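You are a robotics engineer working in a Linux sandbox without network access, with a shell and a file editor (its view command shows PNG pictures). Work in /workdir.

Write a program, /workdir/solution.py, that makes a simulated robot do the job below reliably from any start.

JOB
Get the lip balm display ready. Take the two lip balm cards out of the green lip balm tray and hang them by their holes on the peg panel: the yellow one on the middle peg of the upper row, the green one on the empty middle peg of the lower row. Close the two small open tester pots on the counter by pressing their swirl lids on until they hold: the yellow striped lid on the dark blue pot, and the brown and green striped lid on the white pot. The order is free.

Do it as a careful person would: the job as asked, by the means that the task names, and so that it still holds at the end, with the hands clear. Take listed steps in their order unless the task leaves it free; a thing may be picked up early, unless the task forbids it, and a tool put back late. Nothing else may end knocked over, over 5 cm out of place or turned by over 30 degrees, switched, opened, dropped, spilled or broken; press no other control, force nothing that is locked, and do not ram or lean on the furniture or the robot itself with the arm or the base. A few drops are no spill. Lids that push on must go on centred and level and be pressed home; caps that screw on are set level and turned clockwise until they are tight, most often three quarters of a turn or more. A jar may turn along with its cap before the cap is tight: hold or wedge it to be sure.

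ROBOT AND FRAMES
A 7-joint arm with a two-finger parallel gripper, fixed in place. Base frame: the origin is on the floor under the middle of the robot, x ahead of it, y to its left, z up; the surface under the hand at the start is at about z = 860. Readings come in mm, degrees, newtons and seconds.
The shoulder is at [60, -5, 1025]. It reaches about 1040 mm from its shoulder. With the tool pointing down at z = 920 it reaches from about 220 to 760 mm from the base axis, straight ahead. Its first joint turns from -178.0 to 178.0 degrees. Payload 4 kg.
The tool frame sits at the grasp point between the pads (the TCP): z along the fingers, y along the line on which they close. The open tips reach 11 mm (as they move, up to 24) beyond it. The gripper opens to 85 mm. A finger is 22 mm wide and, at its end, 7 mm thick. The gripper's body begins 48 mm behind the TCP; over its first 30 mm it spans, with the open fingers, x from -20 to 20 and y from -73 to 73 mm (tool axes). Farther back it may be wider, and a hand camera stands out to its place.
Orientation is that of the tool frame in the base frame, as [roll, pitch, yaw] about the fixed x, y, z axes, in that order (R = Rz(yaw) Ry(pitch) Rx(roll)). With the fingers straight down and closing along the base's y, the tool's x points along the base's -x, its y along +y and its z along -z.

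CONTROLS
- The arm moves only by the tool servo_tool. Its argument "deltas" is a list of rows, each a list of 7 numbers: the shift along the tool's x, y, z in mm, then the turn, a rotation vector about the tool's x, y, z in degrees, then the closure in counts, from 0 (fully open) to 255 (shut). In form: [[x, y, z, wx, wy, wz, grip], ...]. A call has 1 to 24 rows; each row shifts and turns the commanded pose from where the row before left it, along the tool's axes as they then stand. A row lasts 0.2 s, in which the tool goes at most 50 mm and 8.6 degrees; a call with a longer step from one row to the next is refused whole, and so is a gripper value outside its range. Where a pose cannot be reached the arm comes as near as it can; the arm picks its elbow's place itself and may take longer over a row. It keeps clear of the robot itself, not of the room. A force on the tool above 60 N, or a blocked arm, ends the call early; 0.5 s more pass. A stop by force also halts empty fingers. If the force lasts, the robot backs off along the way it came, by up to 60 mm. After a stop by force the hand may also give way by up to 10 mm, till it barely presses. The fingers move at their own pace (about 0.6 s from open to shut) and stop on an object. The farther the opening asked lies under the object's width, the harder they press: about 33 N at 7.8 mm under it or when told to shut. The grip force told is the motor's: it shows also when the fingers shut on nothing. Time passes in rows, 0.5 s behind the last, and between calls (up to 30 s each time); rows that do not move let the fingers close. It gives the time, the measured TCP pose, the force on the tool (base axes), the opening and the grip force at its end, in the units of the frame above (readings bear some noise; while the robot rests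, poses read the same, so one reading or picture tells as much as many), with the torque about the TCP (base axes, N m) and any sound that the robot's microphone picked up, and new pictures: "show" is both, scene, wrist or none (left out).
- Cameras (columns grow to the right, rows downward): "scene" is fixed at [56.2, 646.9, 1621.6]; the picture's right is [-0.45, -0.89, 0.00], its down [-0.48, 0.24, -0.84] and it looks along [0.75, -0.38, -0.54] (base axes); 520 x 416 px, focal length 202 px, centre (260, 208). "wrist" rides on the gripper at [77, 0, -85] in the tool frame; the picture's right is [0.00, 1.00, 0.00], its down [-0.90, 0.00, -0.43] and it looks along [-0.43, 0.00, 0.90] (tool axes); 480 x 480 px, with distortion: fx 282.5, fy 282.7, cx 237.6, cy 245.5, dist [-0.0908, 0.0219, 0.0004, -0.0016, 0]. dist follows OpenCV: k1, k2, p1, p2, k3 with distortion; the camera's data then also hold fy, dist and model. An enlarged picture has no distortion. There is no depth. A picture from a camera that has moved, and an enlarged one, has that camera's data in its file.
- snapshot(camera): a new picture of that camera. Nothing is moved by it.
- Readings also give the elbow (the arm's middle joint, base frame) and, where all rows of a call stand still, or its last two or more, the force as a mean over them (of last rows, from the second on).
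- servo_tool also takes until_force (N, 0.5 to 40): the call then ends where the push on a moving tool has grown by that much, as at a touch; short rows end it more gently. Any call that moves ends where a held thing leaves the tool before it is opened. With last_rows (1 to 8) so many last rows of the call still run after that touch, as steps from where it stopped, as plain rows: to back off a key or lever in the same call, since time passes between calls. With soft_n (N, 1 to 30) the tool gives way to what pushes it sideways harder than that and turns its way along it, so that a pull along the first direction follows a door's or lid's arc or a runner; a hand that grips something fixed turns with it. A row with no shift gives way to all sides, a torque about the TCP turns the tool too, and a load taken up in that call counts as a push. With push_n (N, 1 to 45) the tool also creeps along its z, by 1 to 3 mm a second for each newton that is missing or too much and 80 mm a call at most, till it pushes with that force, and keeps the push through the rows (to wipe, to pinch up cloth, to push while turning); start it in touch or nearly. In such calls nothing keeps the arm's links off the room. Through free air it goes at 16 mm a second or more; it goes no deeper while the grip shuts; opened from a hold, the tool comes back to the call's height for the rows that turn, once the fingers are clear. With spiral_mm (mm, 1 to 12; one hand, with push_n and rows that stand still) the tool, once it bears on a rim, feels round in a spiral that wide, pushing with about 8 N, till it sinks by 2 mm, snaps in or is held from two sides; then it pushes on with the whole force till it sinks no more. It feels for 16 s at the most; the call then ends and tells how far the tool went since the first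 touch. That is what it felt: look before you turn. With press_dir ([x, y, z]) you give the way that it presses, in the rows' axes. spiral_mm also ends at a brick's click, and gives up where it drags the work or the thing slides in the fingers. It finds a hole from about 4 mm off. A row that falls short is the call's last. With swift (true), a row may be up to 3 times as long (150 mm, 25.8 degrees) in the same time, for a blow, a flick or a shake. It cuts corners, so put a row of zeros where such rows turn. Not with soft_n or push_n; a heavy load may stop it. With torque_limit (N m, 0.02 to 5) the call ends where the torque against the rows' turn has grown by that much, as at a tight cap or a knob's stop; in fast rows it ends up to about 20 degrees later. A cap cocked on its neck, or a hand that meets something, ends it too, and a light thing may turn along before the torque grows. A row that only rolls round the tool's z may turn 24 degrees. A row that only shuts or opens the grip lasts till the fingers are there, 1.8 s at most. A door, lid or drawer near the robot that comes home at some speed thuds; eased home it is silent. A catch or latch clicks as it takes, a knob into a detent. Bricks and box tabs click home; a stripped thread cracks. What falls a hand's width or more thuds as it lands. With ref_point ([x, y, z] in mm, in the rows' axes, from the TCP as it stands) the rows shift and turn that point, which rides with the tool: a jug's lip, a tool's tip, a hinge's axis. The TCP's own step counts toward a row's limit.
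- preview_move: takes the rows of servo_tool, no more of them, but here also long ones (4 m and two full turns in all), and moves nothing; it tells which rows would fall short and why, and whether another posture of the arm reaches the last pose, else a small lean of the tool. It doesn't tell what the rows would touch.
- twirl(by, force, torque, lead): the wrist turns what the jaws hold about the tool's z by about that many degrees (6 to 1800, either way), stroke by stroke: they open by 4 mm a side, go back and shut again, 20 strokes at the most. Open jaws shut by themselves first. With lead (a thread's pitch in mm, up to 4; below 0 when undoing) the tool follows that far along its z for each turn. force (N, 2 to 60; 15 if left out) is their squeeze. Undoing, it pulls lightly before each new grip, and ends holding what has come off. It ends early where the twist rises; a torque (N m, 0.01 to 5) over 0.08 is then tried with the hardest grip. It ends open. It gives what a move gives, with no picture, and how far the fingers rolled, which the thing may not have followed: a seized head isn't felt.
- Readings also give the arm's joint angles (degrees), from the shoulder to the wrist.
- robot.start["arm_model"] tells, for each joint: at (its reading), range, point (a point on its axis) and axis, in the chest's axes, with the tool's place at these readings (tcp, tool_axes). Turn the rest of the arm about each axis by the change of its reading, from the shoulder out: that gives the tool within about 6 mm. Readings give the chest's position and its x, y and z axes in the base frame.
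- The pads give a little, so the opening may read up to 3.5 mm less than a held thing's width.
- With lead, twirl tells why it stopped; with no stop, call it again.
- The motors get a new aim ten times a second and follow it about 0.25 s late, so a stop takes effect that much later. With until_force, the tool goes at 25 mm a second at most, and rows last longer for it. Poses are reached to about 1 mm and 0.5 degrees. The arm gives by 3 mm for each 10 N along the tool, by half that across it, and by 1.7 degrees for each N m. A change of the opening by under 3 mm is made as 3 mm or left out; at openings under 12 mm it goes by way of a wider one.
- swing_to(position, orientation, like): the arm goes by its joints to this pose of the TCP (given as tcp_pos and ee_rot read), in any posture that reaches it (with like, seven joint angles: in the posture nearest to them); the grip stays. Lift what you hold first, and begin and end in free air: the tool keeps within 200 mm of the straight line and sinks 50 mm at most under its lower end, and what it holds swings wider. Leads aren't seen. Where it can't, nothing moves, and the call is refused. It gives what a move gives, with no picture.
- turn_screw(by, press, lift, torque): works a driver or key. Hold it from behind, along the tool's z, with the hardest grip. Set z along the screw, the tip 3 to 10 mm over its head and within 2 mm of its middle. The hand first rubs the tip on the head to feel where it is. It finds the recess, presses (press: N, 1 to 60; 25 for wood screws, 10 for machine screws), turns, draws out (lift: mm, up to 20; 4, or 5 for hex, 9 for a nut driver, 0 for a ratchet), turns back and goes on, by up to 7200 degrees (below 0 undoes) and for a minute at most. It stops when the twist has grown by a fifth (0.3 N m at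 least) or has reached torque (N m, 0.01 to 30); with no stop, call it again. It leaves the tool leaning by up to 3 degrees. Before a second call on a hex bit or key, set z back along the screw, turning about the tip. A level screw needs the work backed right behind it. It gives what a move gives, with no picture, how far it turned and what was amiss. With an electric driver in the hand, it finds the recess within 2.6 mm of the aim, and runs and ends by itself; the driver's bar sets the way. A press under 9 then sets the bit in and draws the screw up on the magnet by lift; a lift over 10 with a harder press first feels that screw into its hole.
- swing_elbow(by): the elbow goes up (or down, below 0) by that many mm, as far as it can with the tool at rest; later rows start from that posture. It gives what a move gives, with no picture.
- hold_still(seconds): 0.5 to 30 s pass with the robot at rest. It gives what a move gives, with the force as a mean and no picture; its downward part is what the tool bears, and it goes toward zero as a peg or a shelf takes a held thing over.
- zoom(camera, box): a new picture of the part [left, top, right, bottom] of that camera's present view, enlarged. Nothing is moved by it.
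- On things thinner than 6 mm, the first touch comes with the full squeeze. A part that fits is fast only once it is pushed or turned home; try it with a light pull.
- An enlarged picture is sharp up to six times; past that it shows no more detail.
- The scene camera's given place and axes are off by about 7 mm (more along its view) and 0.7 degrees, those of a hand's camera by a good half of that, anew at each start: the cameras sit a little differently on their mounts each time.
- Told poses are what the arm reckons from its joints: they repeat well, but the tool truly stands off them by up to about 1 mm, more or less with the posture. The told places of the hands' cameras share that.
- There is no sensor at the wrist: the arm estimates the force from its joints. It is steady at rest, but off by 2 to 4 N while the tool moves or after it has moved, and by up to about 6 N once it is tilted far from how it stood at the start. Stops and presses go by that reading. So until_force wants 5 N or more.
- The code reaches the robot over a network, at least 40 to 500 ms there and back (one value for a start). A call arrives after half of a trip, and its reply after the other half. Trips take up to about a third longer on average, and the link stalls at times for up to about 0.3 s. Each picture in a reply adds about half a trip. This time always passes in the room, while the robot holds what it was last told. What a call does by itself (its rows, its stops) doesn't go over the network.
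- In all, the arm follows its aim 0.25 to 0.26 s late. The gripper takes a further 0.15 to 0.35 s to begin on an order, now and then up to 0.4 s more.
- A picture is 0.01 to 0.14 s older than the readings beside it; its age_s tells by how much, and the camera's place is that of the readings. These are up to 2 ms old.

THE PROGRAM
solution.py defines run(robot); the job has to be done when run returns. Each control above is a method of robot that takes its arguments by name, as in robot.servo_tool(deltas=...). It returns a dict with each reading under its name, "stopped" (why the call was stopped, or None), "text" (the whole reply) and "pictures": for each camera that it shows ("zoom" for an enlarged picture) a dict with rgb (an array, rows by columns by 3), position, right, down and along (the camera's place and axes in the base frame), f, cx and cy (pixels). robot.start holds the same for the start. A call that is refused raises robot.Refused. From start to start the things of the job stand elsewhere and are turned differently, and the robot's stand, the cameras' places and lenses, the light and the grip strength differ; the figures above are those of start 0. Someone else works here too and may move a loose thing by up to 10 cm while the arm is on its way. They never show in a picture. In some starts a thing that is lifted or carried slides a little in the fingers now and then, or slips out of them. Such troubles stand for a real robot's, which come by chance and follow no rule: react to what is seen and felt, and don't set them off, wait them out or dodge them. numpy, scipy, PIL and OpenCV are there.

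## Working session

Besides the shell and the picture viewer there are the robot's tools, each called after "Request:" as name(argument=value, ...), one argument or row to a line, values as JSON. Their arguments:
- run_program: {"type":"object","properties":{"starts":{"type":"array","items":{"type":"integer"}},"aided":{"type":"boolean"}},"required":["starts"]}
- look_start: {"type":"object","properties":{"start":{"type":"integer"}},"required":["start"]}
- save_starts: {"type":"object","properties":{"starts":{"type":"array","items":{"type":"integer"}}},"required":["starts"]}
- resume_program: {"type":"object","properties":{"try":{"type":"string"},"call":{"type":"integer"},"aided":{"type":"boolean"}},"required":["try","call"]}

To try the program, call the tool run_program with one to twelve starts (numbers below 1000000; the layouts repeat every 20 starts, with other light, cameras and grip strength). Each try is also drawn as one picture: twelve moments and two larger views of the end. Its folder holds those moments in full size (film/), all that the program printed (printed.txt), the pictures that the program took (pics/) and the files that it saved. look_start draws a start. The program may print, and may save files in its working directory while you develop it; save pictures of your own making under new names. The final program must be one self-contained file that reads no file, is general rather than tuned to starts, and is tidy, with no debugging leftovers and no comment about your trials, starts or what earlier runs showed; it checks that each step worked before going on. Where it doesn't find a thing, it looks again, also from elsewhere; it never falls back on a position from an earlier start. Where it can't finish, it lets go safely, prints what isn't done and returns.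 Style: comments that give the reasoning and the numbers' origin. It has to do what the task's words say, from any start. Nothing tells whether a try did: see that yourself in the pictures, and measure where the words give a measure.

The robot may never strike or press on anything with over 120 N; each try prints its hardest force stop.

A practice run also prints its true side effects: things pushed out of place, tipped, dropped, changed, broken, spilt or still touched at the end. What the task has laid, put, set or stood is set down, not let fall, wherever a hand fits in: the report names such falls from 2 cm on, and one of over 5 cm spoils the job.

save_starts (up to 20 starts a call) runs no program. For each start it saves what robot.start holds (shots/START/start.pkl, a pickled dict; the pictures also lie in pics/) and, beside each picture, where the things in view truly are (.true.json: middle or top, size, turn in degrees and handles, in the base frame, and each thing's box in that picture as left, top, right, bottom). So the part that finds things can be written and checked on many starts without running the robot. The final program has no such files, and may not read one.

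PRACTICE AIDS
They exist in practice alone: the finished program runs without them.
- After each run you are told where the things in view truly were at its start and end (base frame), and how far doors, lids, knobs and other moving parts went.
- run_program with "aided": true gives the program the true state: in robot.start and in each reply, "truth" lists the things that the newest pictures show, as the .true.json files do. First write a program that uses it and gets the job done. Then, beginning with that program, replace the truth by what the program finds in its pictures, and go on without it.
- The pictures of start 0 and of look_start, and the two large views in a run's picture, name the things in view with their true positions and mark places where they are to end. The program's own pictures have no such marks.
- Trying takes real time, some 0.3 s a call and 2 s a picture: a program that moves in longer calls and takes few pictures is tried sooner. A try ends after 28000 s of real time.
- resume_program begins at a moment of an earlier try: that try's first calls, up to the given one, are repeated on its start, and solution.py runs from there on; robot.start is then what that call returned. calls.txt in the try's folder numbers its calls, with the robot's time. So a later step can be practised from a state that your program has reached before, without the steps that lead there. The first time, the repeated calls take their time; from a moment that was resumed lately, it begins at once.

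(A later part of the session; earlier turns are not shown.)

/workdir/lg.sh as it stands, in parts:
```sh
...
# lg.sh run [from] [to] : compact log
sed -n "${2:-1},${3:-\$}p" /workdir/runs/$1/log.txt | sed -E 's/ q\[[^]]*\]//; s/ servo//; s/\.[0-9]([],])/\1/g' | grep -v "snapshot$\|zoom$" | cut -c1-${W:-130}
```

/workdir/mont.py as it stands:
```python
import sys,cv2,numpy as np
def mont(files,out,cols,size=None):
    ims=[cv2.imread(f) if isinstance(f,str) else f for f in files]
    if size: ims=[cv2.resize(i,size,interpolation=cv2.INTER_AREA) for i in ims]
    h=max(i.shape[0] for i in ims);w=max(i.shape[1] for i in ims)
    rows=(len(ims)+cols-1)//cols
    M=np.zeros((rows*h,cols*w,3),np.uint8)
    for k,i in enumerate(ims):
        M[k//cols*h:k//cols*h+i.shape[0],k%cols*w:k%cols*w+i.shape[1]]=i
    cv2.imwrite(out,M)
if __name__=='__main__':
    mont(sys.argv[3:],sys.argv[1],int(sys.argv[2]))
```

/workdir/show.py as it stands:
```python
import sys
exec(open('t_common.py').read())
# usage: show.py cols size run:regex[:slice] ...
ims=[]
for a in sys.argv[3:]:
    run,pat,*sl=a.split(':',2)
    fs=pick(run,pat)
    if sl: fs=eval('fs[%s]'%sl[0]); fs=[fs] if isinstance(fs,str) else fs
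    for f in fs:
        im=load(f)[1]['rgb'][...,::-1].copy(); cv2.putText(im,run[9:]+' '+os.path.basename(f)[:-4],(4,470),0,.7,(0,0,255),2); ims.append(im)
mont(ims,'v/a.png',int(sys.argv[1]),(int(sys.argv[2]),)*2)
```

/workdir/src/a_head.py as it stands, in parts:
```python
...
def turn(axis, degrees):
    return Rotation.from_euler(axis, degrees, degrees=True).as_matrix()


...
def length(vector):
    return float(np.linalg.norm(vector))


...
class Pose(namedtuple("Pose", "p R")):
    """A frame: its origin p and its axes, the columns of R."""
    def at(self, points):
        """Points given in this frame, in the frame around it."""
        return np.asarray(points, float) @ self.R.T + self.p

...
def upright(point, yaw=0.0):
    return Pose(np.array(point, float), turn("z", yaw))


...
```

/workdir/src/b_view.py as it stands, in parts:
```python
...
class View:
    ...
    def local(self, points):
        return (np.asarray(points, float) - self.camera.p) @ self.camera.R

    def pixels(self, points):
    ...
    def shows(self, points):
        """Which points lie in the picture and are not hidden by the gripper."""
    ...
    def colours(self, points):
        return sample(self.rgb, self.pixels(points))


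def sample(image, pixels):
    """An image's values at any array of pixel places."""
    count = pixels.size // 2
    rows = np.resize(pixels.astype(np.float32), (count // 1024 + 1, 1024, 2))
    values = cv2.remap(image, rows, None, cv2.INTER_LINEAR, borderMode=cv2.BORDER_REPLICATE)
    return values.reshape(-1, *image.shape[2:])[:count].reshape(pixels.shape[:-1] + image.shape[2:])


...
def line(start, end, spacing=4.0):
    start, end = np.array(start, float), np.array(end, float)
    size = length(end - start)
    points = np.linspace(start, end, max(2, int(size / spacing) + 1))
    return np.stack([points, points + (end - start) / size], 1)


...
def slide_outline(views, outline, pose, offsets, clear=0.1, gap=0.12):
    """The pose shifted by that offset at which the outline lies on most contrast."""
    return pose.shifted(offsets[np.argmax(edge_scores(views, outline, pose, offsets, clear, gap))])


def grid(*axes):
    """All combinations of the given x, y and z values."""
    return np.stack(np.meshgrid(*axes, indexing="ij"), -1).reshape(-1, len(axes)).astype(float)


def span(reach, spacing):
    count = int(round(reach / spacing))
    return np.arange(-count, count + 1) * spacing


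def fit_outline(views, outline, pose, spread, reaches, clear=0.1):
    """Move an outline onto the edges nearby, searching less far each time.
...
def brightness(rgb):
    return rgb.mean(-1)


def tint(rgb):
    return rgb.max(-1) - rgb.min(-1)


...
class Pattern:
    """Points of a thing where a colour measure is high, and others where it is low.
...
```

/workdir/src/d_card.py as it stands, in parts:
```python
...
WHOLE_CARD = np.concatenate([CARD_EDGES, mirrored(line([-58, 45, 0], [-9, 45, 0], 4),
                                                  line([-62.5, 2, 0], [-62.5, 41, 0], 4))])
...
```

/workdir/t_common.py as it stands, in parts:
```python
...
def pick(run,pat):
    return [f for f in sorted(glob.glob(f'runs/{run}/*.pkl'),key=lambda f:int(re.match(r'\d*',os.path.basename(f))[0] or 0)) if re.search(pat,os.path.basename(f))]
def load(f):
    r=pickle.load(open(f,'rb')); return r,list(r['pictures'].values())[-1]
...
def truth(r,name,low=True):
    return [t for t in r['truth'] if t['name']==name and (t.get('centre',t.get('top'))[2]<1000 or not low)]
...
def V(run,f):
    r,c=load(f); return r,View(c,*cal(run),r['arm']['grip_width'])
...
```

Request:
run_program(
  starts=[100,103,108],
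  aided=true,
)

```text
start 100: the program ran to its end; ended at 315 s after 198 calls; force stops 0; side effects: none; picture: runs/031_start100/film.png
truly, at the start (base frame, mm): lemon lip balm middle [490.0, 385.0, 880.0], turned -89.0 degrees; upper middle peg top [868.0, 160.0, 1360.0], turned -90.0 degrees; mint lip balm middle [490.0, 283.0, 880.0], turned -89.0 degrees; lower middle peg top [845.0, 160.0, 1180.0], turned -90.0 degrees; lemon lip balm tester middle [348.0, 312.0, 866.0], turned -24.0 degrees; mint lip balm tester middle [265.0, 88.0, 866.0], turned -31.0 degrees; price checker switch middle [456.0, -112.0, 899.0], turned to 12.0 degrees (shut -12.0, open 12.0); void key middle [456.0, -190.0, 898.0], slid to -0.0 (shut 0.0, open 3.0); clear key middle [456.0, -250.0, 898.0], slid to -0.0 (shut 0.0, open 3.0); mint swirl lid middle [310.0, 0.0, 873.0], turned -90.0 degrees; returns bin middle [720.0, 108.0, 902.0], turned -90.0 degrees; mint lip balm middle [864.0, -60.0, 1307.0], turned -90.0 degrees; label printer lid middle [648.0, -450.0, 950.0], turned to -0.0 degrees (shut 0.0, open 110.0); lip balm tray middle [490.0, 278.0, 890.0], turned -90.0 degrees
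truly, at the end (base frame, mm): upper middle peg top [868.0, 160.0, 1360.0], turned -90.0 degrees; mint lip balm middle [486.0, 352.0, 880.0], turned -98.0 degrees; lower middle peg top [845.0, 160.0, 1180.0], turned -90.0 degrees; lemon lip balm tester middle [348.0, 312.0, 866.0], turned -24.0 degrees; mint lip balm tester middle [265.0, 88.0, 866.0], turned -31.0 degrees; lip balm tray middle [490.0, 278.0, 890.0], turned -90.0 degrees; lemon swirl lid middle [310.0, 380.0, 873.0], turned -90.0 degrees; top stock chest drawer middle [494.0, 290.0, 744.0], slid to 0.0 (shut 0.0, open 615.0); memo pad middle [610.0, 625.0, 926.0], turned -90.0 degrees; memo pad middle [623.0, 621.0, 926.0], turned -90.0 degrees; sealed pencil tin middle [627.0, 621.0, 1185.0], turned -96.0 degrees; memo pad middle [636.0, 625.0, 926.0], turned -90.0 degrees; returns bin middle [720.0, 108.0, 902.0], turned -90.0 degrees; memo pad middle [649.0, 621.0, 926.0], turned -90.0 degrees; memo pad middle [662.0, 625.0, 926.0], turned -90.0 degrees; memo pad box middle [623.0, 638.0, 916.0], turned -90.0 degrees
truly, parts that move: price checker switch turns from -12 (shut) to 12 (open) degrees: 12 at the start, 12 to 12 on the way, 12 at the end; void key slides from 0 (shut) to 3 (open) mm: -0 at the start, -0 to -0 on the way, -0 at the end; clear key slides from 0 (shut) to 3 (open) mm: -0 at the start, -0 to -0 on the way, -0 at the end; label printer lid turns from 0 (shut) to 110 (open) degrees: -0 at the start, -0 to -0 on the way, -0 at the end; print key slides from 0 (shut) to 3 (open) mm: -0 at the start, -0 to -0 on the way, -0 at the end; top stock chest drawer slides from 0 (shut) to 615 (open) mm: 0 at the start, 0 to 0 on the way, 0 at the end; second stock chest drawer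 slides from 0 (shut) to 615 (open) mm: 0 at the start, 0 to 0 on the way, 0 at the end
ere it had been seen
green card: the arm did not get through (out of reach)
green card: the arm did not get through (out of reach)
RESULT green card the arm did not get through (out of reach) drops 0
 calls 198 t 314.9

start 103: the program ran to its end; ended at 553 s after 309 calls; force stops 0; side effects: balm was dropped, not set down; balm was dropped, not set down; picture: runs/031_start103/film.png
truly, at the start (base frame, mm): lemon lip balm middle [648.0, 337.0, 880.0], turned -89.0 degrees; upper middle peg top [918.0, 160.0, 1360.0], turned -90.0 degrees; mint lip balm middle [648.0, 235.0, 880.0], turned -89.0 degrees; lower middle peg top [895.0, 160.0, 1180.0], turned -90.0 degrees; lemon lip balm tester middle [304.0, 339.0, 866.0], turned -153.0 degrees; mint lip balm tester middle [333.0, 162.0, 866.0], turned 135.0 degrees; price checker switch middle [506.0, -112.0, 899.0], turned to 12.0 degrees (shut -12.0, open 12.0); void key middle [506.0, -190.0, 898.0], slid to -0.0 (shut 0.0, open 3.0); clear key middle [506.0, -250.0, 898.0], slid to -0.0 (shut 0.0, open 3.0); mint swirl lid middle [360.0, 0.0, 873.0], turned -90.0 degrees; lip balm tray middle [648.0, 230.0, 890.0], turned -90.0 degrees; label printer lid middle [698.0, -450.0, 950.0], turned to -0.0 degrees (shut 0.0, open 110.0)
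truly, at the end (base frame, mm): lemon lip balm middle [730.0, 211.0, 893.0], turned -105.0 degrees; upper middle peg top [918.0, 160.0, 1360.0], turned -90.0 degrees; mint lip balm middle [817.0, 264.0, 875.0], turned -162.0 degrees; lower middle peg top [895.0, 160.0, 1180.0], turned -90.0 degrees; lemon lip balm tester middle [304.0, 339.0, 866.0], turned -153.0 degrees; mint lip balm tester middle [333.0, 162.0, 866.0], turned 135.0 degrees; lemon lip balm middle [914.0, 380.0, 1127.0], turned -90.0 degrees; lip balm tray middle [643.0, 231.0, 890.0], turned -91.0 degrees; lemon lip balm middle [960.0, 380.0, 1127.0], turned -90.0 degrees; lemon lip balm middle [914.0, 380.0, 1307.0], turned -90.0 degrees; lemon lip balm middle [960.0, 160.0, 1307.0], turned -90.0 degrees; lemon lip balm middle [960.0, 380.0, 1307.0], turned -90.0 degrees; returns bin middle [880.0, 59.0, 902.0], turned -90.0 degrees; sealed pencil tin middle [677.0, 621.0, 1185.0], turned -96.0 degrees; memo pad middle [699.0, 621.0, 926.0], turned -90.0 degrees; memo pad middle [712.0, 625.0, 926.0], turned -90.0 degrees
truly, parts that move: price checker switch turns from -12 (shut) to 12 (open) degrees: 12 at the start, 12 to 12 on the way, 12 at the end; void key slides from 0 (shut) to 3 (open) mm: -0 at the start, -0 to -0 on the way, -0 at the end; clear key slides from 0 (shut) to 3 (open) mm: -0 at the start, -0 to -0 on the way, -0 at the end; label printer lid turns from 0 (shut) to 110 (open) degrees: -0 at the start, -0 to -0 on the way, -0 at the end; print key slides from 0 (shut) to 3 (open) mm: -0 at the start, -0 to -0 on the way, -0 at the end
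ard: the arm did not get through (out of reach)
green card: the arm did not get through (out of reach)
Traceback (most recent call last):
<run_path>.Failed: the arm did not get through (out of reach)
 calls 309 t 553.3

start 108: the program ran to its end; ended at 860 s after 441 calls; force stops 0; side effects: balm was dropped, not set down; balm was dropped, not set down; picture: runs/031_start108/film.png
truly, at the start (base frame, mm): lemon lip balm middle [641.0, -52.0, 880.0], turned -134.0 degrees; upper middle peg top [762.0, -465.0, 1360.0], turned -135.0 degrees; mint lip balm middle [569.0, -124.0, 880.0], turned -134.0 degrees; lower middle peg top [746.0, -449.0, 1180.0], turned -135.0 degrees; lemon lip balm tester middle [485.0, -31.0, 866.0], turned 176.0 degrees; mint lip balm tester middle [404.0, -120.0, 866.0], turned 96.0 degrees; lemon swirl lid middle [523.0, 85.0, 873.0], turned -135.0 degrees; mint swirl lid middle [255.0, -184.0, 873.0], turned -135.0 degrees; lip balm tray middle [566.0, -127.0, 890.0], turned -135.0 degrees
truly, at the end (base frame, mm): lemon lip balm middle [582.0, -444.0, 879.0], turned 45.0 degrees; upper middle peg top [762.0, -465.0, 1360.0], turned -135.0 degrees; mint lip balm middle [632.0, -411.0, 881.0], turned -45.0 degrees; lower middle peg top [746.0, -449.0, 1180.0], turned -135.0 degrees; lemon lip balm tester middle [485.0, -31.0, 866.0], turned 176.0 degrees; mint lip balm tester middle [404.0, -120.0, 866.0], turned 96.0 degrees; lip balm tray middle [566.0, -127.0, 890.0], turned -135.0 degrees; lemon swirl lid middle [523.0, 85.0, 873.0], turned -135.0 degrees; memo pad middle [909.0, 46.0, 926.0], turned -135.0 degrees; memo pad middle [915.0, 34.0, 926.0], turned -135.0 degrees; memo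 pad middle [927.0, 28.0, 926.0], turned -135.0 degrees; memo pad middle [933.0, 16.0, 926.0], turned -135.0 degrees; memo pad box middle [927.0, 46.0, 916.0], turned -135.0 degrees; memo pad middle [945.0, 10.0, 926.0], turned -135.0 degrees; lemon lip balm middle [915.0, -307.0, 1127.0], turned -135.0 degrees; pencil tin tray middle [987.0, 86.0, 1225.0], turned -135.0 degrees
truly, parts that move: price checker switch turns from -12 (shut) to 12 (open) degrees: 12 at the start, 12 to 12 on the way, 12 at the end; void key slides from 0 (shut) to 3 (open) mm: -0 at the start, -0 to -0 on the way, -0 at the end; clear key slides from 0 (shut) to 3 (open) mm: -0 at the start, -0 to -0 on the way, -0 at the end
 -53.,  21.]), 'yaw', 90, 'tilt', 170) bin [-79. -72.]
LIES (array([-64., -53.,  21.]), 'yaw', 90, 'tilt', 170) bin [-79. -71.]
green card: it was not found
RESULT green card it was not found drops 1
 calls 441 t 860.0
```

```bash
cd /workdir && for s in 100 103 108; do echo == $s; grep -E "^[A-Za-z]|^ (room|grasp|hangs)" runs/031_start$s/log.txt | uniq | sed -E 's/array//; s/([0-9]\.[0-9])[0-9]+/\1/g' | cut -c1-110 | head -50; done; grep -B6 -m1 "out of reach" runs/031_start100/log.txt | cut -c1-220
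```

```text
== 100
 room 6.2
DROP at row 16 of 16
yellow card: it slipped out of the fingers
LIES (([-100.,  -71.,   19.]), 'yaw', 200, 'tilt', 167) bin [-82. -51.]
yellow card: it was not found
LIES (([-100.,  -71.,   19.]), 'yaw', 200, 'tilt', 167) bin [-82. -51.]
yellow card: it was not found
LIES (([-100.,  -71.,   19.]), 'yaw', 200, 'tilt', 167) bin [-82. -51.]
yellow card: the arm did not get through (out of reach)
LIES (([-100.,  -71.,   19.]), 'yaw', 200, 'tilt', 167) bin [-82. -51.]
yellow card: there was no room to look for it
RESULT yellow card there was no room to look for it drops 1
 room 29.4
green card: it was not where it had been seen
 room 18.9
green card: the arm did not get through (out of reach)
 room 18.3
green card: the arm did not get through (out of reach)
RESULT green card the arm did not get through (out of reach) drops 0
== 103
 room 7.2
DROP at row 2 of 14
yellow card: it slipped out of the fingers
LIES (([-184.,  143.,   50.]), 'yaw', 3, 'tilt', 30) bin [-21. -99.]
 room 18.1
DROP at row 14 of 14
yellow card: it slipped out of the fingers
LIES (([-116.,   -3.,   45.]), 'yaw', -14, 'tilt', 122) bin [-21. -99.]
LIES (([-116.,   -3.,   44.]), 'yaw', -14, 'tilt', 122) bin [-21. -99.]
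yellow card: it was not found
LIES (([-116.,   -3.,   44.]), 'yaw', -14, 'tilt', 122) bin [-21. -99.]
yellow card: it was not found
LIES (([-119.,    3.,   39.]), 'yaw', -18, 'tilt', 131) bin [-21. -99.]
LIES (([-121.,   10.,   35.]), 'yaw', -20, 'tilt', 140) bin [-21. -99.]
yellow card: it was not found
LIES (([-121.,   10.,   35.]), 'yaw', -20, 'tilt', 140) bin [-21. -99.]
yellow card: it was not found
RESULT yellow card it was not found drops 2
 room 29.0
DROP at row 10 of 10
green card: it slipped out of the fingers
LIES (([-35.,  98.,  15.]), 'yaw', -71, 'tilt', 160) bin [-21. -99.]
green card: the arm did not get through (out of reach)
Traceback (most recent call last):
== 108
 room 7.2
DROP at row 1 of 16
yellow card: it slipped out of the fingers
LIES (([-284.,  190.,   52.]), 'yaw', 5, 'tilt', 34) bin [-81. -72.]
 room 13.7
DROP at row 12 of 14
yellow card: it slipped out of the fingers
LIES (([ -71., -101.,   19.]), 'yaw', 179, 'tilt', 167) bin [-80. -70.]
LIES (([ -71., -101.,   19.]), 'yaw', 179, 'tilt', 167) bin [-80. -73.]
yellow card: it was not found
LIES (([ -71., -101.,   19.]), 'yaw', 179, 'tilt', 167) bin [-80. -71.]
LIES (([ -71., -101.,   19.]), 'yaw', 179, 'tilt', 167) bin [-80. -73.]
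yellow card: it was not found
LIES (([ -71., -101.,   19.]), 'yaw', 179, 'tilt', 167) bin [-81. -71.]
yellow card: it was not found
LIES (([ -71., -101.,   19.]), 'yaw', 179, 'tilt', 167) bin [-79. -73.]
LIES (([ -71., -101.,   19.]), 'yaw', 179, 'tilt', 167) bin [-79. -71.]
yellow card: it was not found
RESULT yellow card it was not found drops 2
 room 28.0
DROP at row 12 of 12
green card: it slipped out of the fingers
LIES (([-64., -53.,  21.]), 'yaw', 90, 'tilt', 170) bin [-78. -76.]
LIES (([-64., -53.,  21.]), 'yaw', 90, 'tilt', 170) bin [-78. -72.]
LIES (([-64., -53.,  21.]), 'yaw', 90, 'tilt', 170) bin [-79. -72.]
green card: it was not found
LIES (([-64., -53.,  21.]), 'yaw', 90, 'tilt', 170) bin [-79. -72.]
LIES (([-64., -53.,  21.]), 'yaw', 90, 'tilt', 170) bin [-78. -72.]
green card: it was not found
LIES (([-64., -53.,  21.]), 'yaw', 90, 'tilt', 170) bin [-79. -72.]
LIES (([-64., -53.,  21.]), 'yaw', 90, 'tilt', 170) bin [-79. -73.]
green card: it was not found
LIES (([-64., -53.,  21.]), 'yaw', 90, 'tilt', 170) bin [-79. -72.]
green card: it was not found
LIES (([-64., -53.,  21.]), 'yaw', 90, 'tilt', 170) bin [-79. -72.]
LIES (([-64., -53.,  21.]), 'yaw', 90, 'tilt', 170) bin [-79. -71.]
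green card: it was not found
RESULT green card it was not found drops 1
  129 look_at snapshot
 spot [708.9 183.7 944.7] [-0.8 -0.2 -0.5] [-0.5 -0.2  0.8] 0.47
  130 survey servo t218.2 p[723.4, 161.6, 998.2] r[149.7, -59.7, 42.9] F[-1.6, -1.6, 2.0] w84.9 g0.1 q[150, -68, 93, 114, 137, 69, -76]   
  131 look_at servo t220.4 p[663.6, 133.5, 1094.4] r[165.6, -25.8, 21.5] F[-1.4, 0.5, 2.5] w84.9 g0.0 q[158, -52, 85, 76, 80, 91, -39]   
  132 look_at snapshot
  133 look_at servo t222.1 p[666.5, 269.0, 1094.4] r[165.4, -26.1, 32.4] F[-1.2, -0.6, 1.7] w84.9 g0.0 q[175, -52, 93, 66, 79, 88, -33]   SHORT
yellow card: the arm did not get through (out of reach)
```

```bash
cd /workdir && grep -E "^  [0-9]+ .* q\[" runs/031_start100/log.txt | sed -E 's/ (servo|swing) t[0-9.]+//; s/ F\[.* q/ q/; s/\.[0-9]([],])/\1/g' | sed -n '4,50p' | awk 'NR%2==0' | cut -c1-100; python show.py 4 400 031_start100:look_at:1:2 031_start100:look_at:5:8 031_start103:look_at:7:9 031_start108:look_at:7:9
```

```text
  8 find_panel p[539, 141, 1599] r[179, -75, 16] q[19, -2, 3, 45, -1, 62, 1]   
  12 find_peg p[731, 123, 1326] r[179, -55, 0] q[14, 18, -3, 57, 19, 52, -21]   
  16 find_peg p[730, 193, 1328] r[179, -55, 0] q[24, 22, -2, 51, 26, 57, -29]   
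  20 pick p[468, 365, 1010] r[-179, -27, 41] q[26, 19, -20, 99, 12, 36, -10]   
  23 pick p[465, 385, 891] r[179, 0, 1] q[39, 42, -8, 75, 6, 64, -47]   
  26 pick p[464, 384, 887] r[179, 0, 1] q[39, 42, -8, 75, 6, 63, -47]   
  28 pick p[465, 385, 964] r[179, 0, 1] q[39, 38, -8, 68, 5, 75, -46]   
  30 withdraw p[696, 160, 1349] r[180, -55, 0] q[23, 16, 1, 56, 21, 57, -25]   
  32 survey p[647, 159, 1383] r[180, -55, 0] q[26, 11, 1, 56, 23, 62, -26]   
  35 look_at p[650, 371, 1093] r[165, -25, 40] q[35, 36, -7, 54, 20, 65, -7]   
  39 look_at p[295, 36, 1094] r[166, -23, 20] q[27, -28, -3, 123, 18, 65, -17]   
  42 look_at p[681, 43, 1093] r[-165, -25, -4] q[11, 25, 23, 74, -30, 60, 16]   
  46 look_at p[341, 275, 1093] r[-165, -24, 34] q[40, -6, 7, 110, -18, 53, 13]   
  50 look_at p[658, 62, 1012] r[-177, -21, 4] q[21, 28, 26, 83, -21, 51, 15]   
  54 look_at p[619, 176, 996] r[169, -43, 26] q[39, 19, 23, 113, -14, 5, 16]   
  58 survey p[561, 184, 991] r[136, -51, 61] q[53, 21, 30, 138, -12, -38, 23]   
  61 look_at p[674, 326, 1091] r[180, -27, 28] q[38, 35, 22, 58, -16, 62, 9]   
  65 look_at p[292, -12, 1090] r[180, -28, -2] q[35, -35, 12, 126, 21, 64, -31]   
  69 look_at p[520, 132, 953] r[164, -34, 28] q[84, 31, 83, 128, -76, 25, 77]   
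  73 look_at p[558, 90, 993] r[151, -48, 36] q[81, 39, 92, 136, -122, 36, 122]   
  76 withdraw p[509, 89, 1027] r[151, -48, 36] q[102, 29, 107, 140, -114, 24, 120]   
  79 look_at p[520, 132, 952] r[164, -34, 27] q[85, 38, 91, 128, -81, 34, 80]   
  83 look_at p[558, 89, 993] r[151, -48, 37] q[81, 46, 98, 136, -117, 44, 115]   
```

View /workdir/v/a.png

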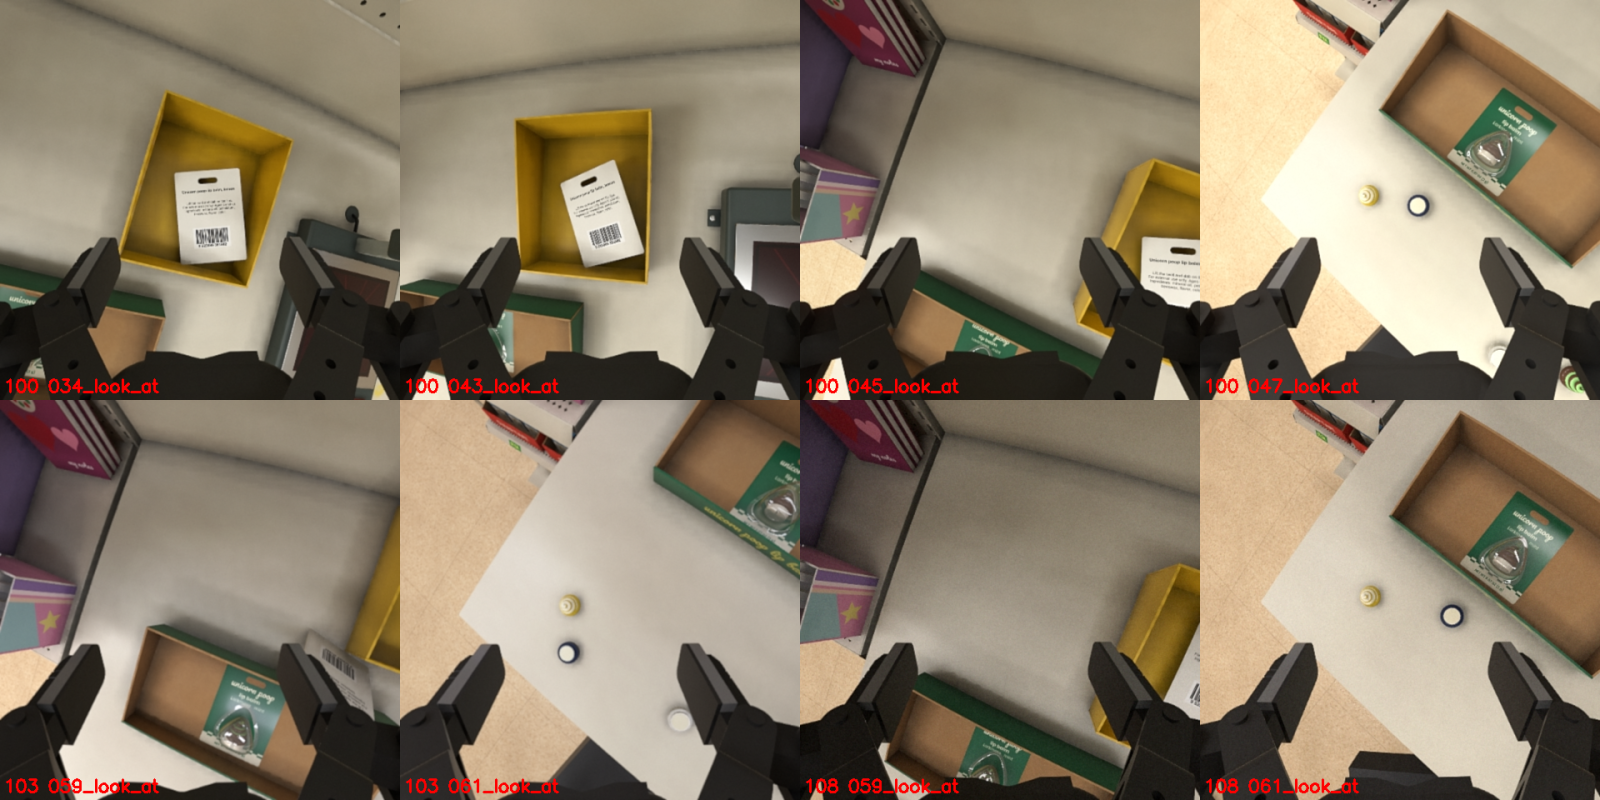

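```bash
cd /workdir && cat > t18.py <<'EOF'
exec(open('t_common.py').read())
ims=[]
for run,name,n in (('031_start100','lemon lip balm',1),('031_start103','lemon lip balm',2),('031_start103','mint lip balm',2),('031_start108','mint lip balm',1)):
    c=[]
    for f in pick(run,'look_at'):
        r,v=V(run,f); t=[t for t in truth(r,name) if t['tilt']>100]
        if t and v.shows(np.array(t[0]['centre'])): c.append((v.local(t[0]['centre'])[2]+length(v.pixels(t[0]['centre'])-240),f,t[0]))
    for d,f,t in sorted(c,key=lambda c:c[0])[:n*3:3]:
        r,v=V(run,f); u,w=np.clip(v.pixels(t['centre']).astype(int),100,380); print(f,t['centre'],t['yaw'],t['tilt'])
        ims.append(cv2.resize(load(f)[1]['rgb'][w-100:w+100,u-100:u+100,::-1],(500,500),interpolation=cv2.INTER_CUBIC))
mont(ims,'v/a.png',3,(500,500))
EOF
python t18.py
```

```text
runs/031_start100/112_look_at.pkl [700.0, 87.0, 879.0] 110.0 167
runs/031_start103/175_look_at.pkl [731.0, 177.0, 896.0] -112.0 137
runs/031_start103/097_look_at.pkl [735.0, 165.0, 904.0] -105.0 122
runs/031_start103/291_look_at.pkl [817.0, 264.0, 875.0] -162.0 160
runs/031_start103/276_look_at.pkl [817.0, 264.0, 875.0] -162.0 160
runs/031_start108/315_look_at.pkl [632.0, -411.0, 881.0] -45.0 170
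```

View /workdir/v/a.png

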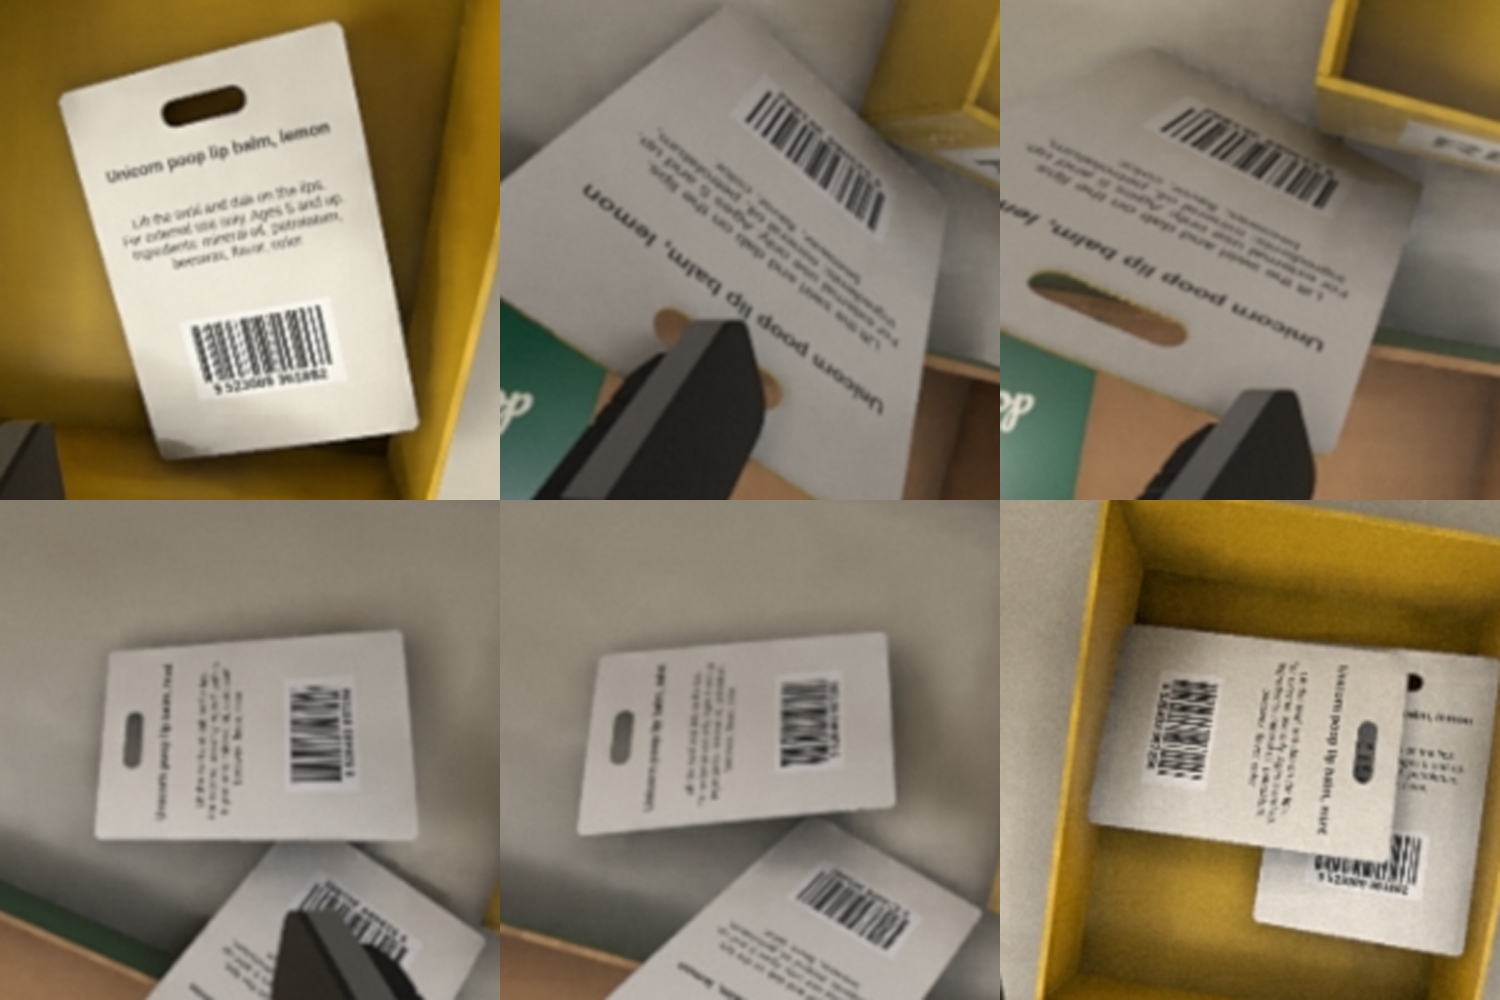

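```bash
cd /workdir && cat > t19.py <<'EOF'
exec(open('t_common.py').read())
ims=[]
def ink(rgb):
    grey=brightness(rgb).astype(np.float32)
    paper=cv2.morphologyEx(cv2.GaussianBlur(grey,(0,0),1),cv2.MORPH_CLOSE,np.ones((25,25),np.uint8))
    return np.clip(1-grey/(paper+.01),0,1)*(tint(rgb)<.15)
for run,f,c,yaw in (('031_start100','112',[700,87,890],20),('031_start103','291',[817,264,885],-72)):
    r,v=V(run,f'runs/{run}/{f}_look_at.pkl')
    P=Pattern(lambda rgb:brightness(rgb)-tint(rgb),.8,np.zeros((1,3)),np.zeros((1,3)))
    best=[]
    for y in (yaw,yaw+180):
      for t in (10,20):
        g=upright(c,y)*Pose(np.zeros(3),turn('y',t)@turn('x',180))
        g=slide_outline([v],WHOLE_CARD,g,grid(span(12,1.5),span(12,1.5),span(12,3)),.1,1.5)
        best.append(fit_outline([v],WHOLE_CARD,g,[5,5,8,8,8,5],(8,6,4,2,1,1),.05))
    p,s=max(best,key=lambda b:b[1]); print(p.p,p.R[:,0],p.R[:,2],s)
    pts=p.at(grid(-span(70,.25),span(70,.25),[0]).reshape(561,561,3))
    for im in (np.clip(v.colours(pts)*170,0,255)[...,::-1],np.dstack([np.clip(sample(ink(v.rgb),v.pixels(pts))*600,0,255)]*3)):
        im=im.astype(np.uint8).copy()
        for k in range(-60,61,20): cv2.putText(im,str(k),(0,280-4*k+4),0,.45,(0,0,255),1); cv2.line(im,(30,280-4*k),(60,280-4*k),(0,0,255)); cv2.line(im,(280+4*k,545),(280+4*k,560),(0,0,255))
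        ims.append(im)
mont(ims,'v/a.png',4,(400,400))
EOF
python t19.py
```

```text
[699.01  90.66 894.57] [ 0.94  0.34 -0.04] [ 0.04 -0.23 -0.97] 0.96
[821.67 268.41 890.54] [-0.35  0.93 -0.13] [-0.25 -0.23 -0.94] 1.0
```

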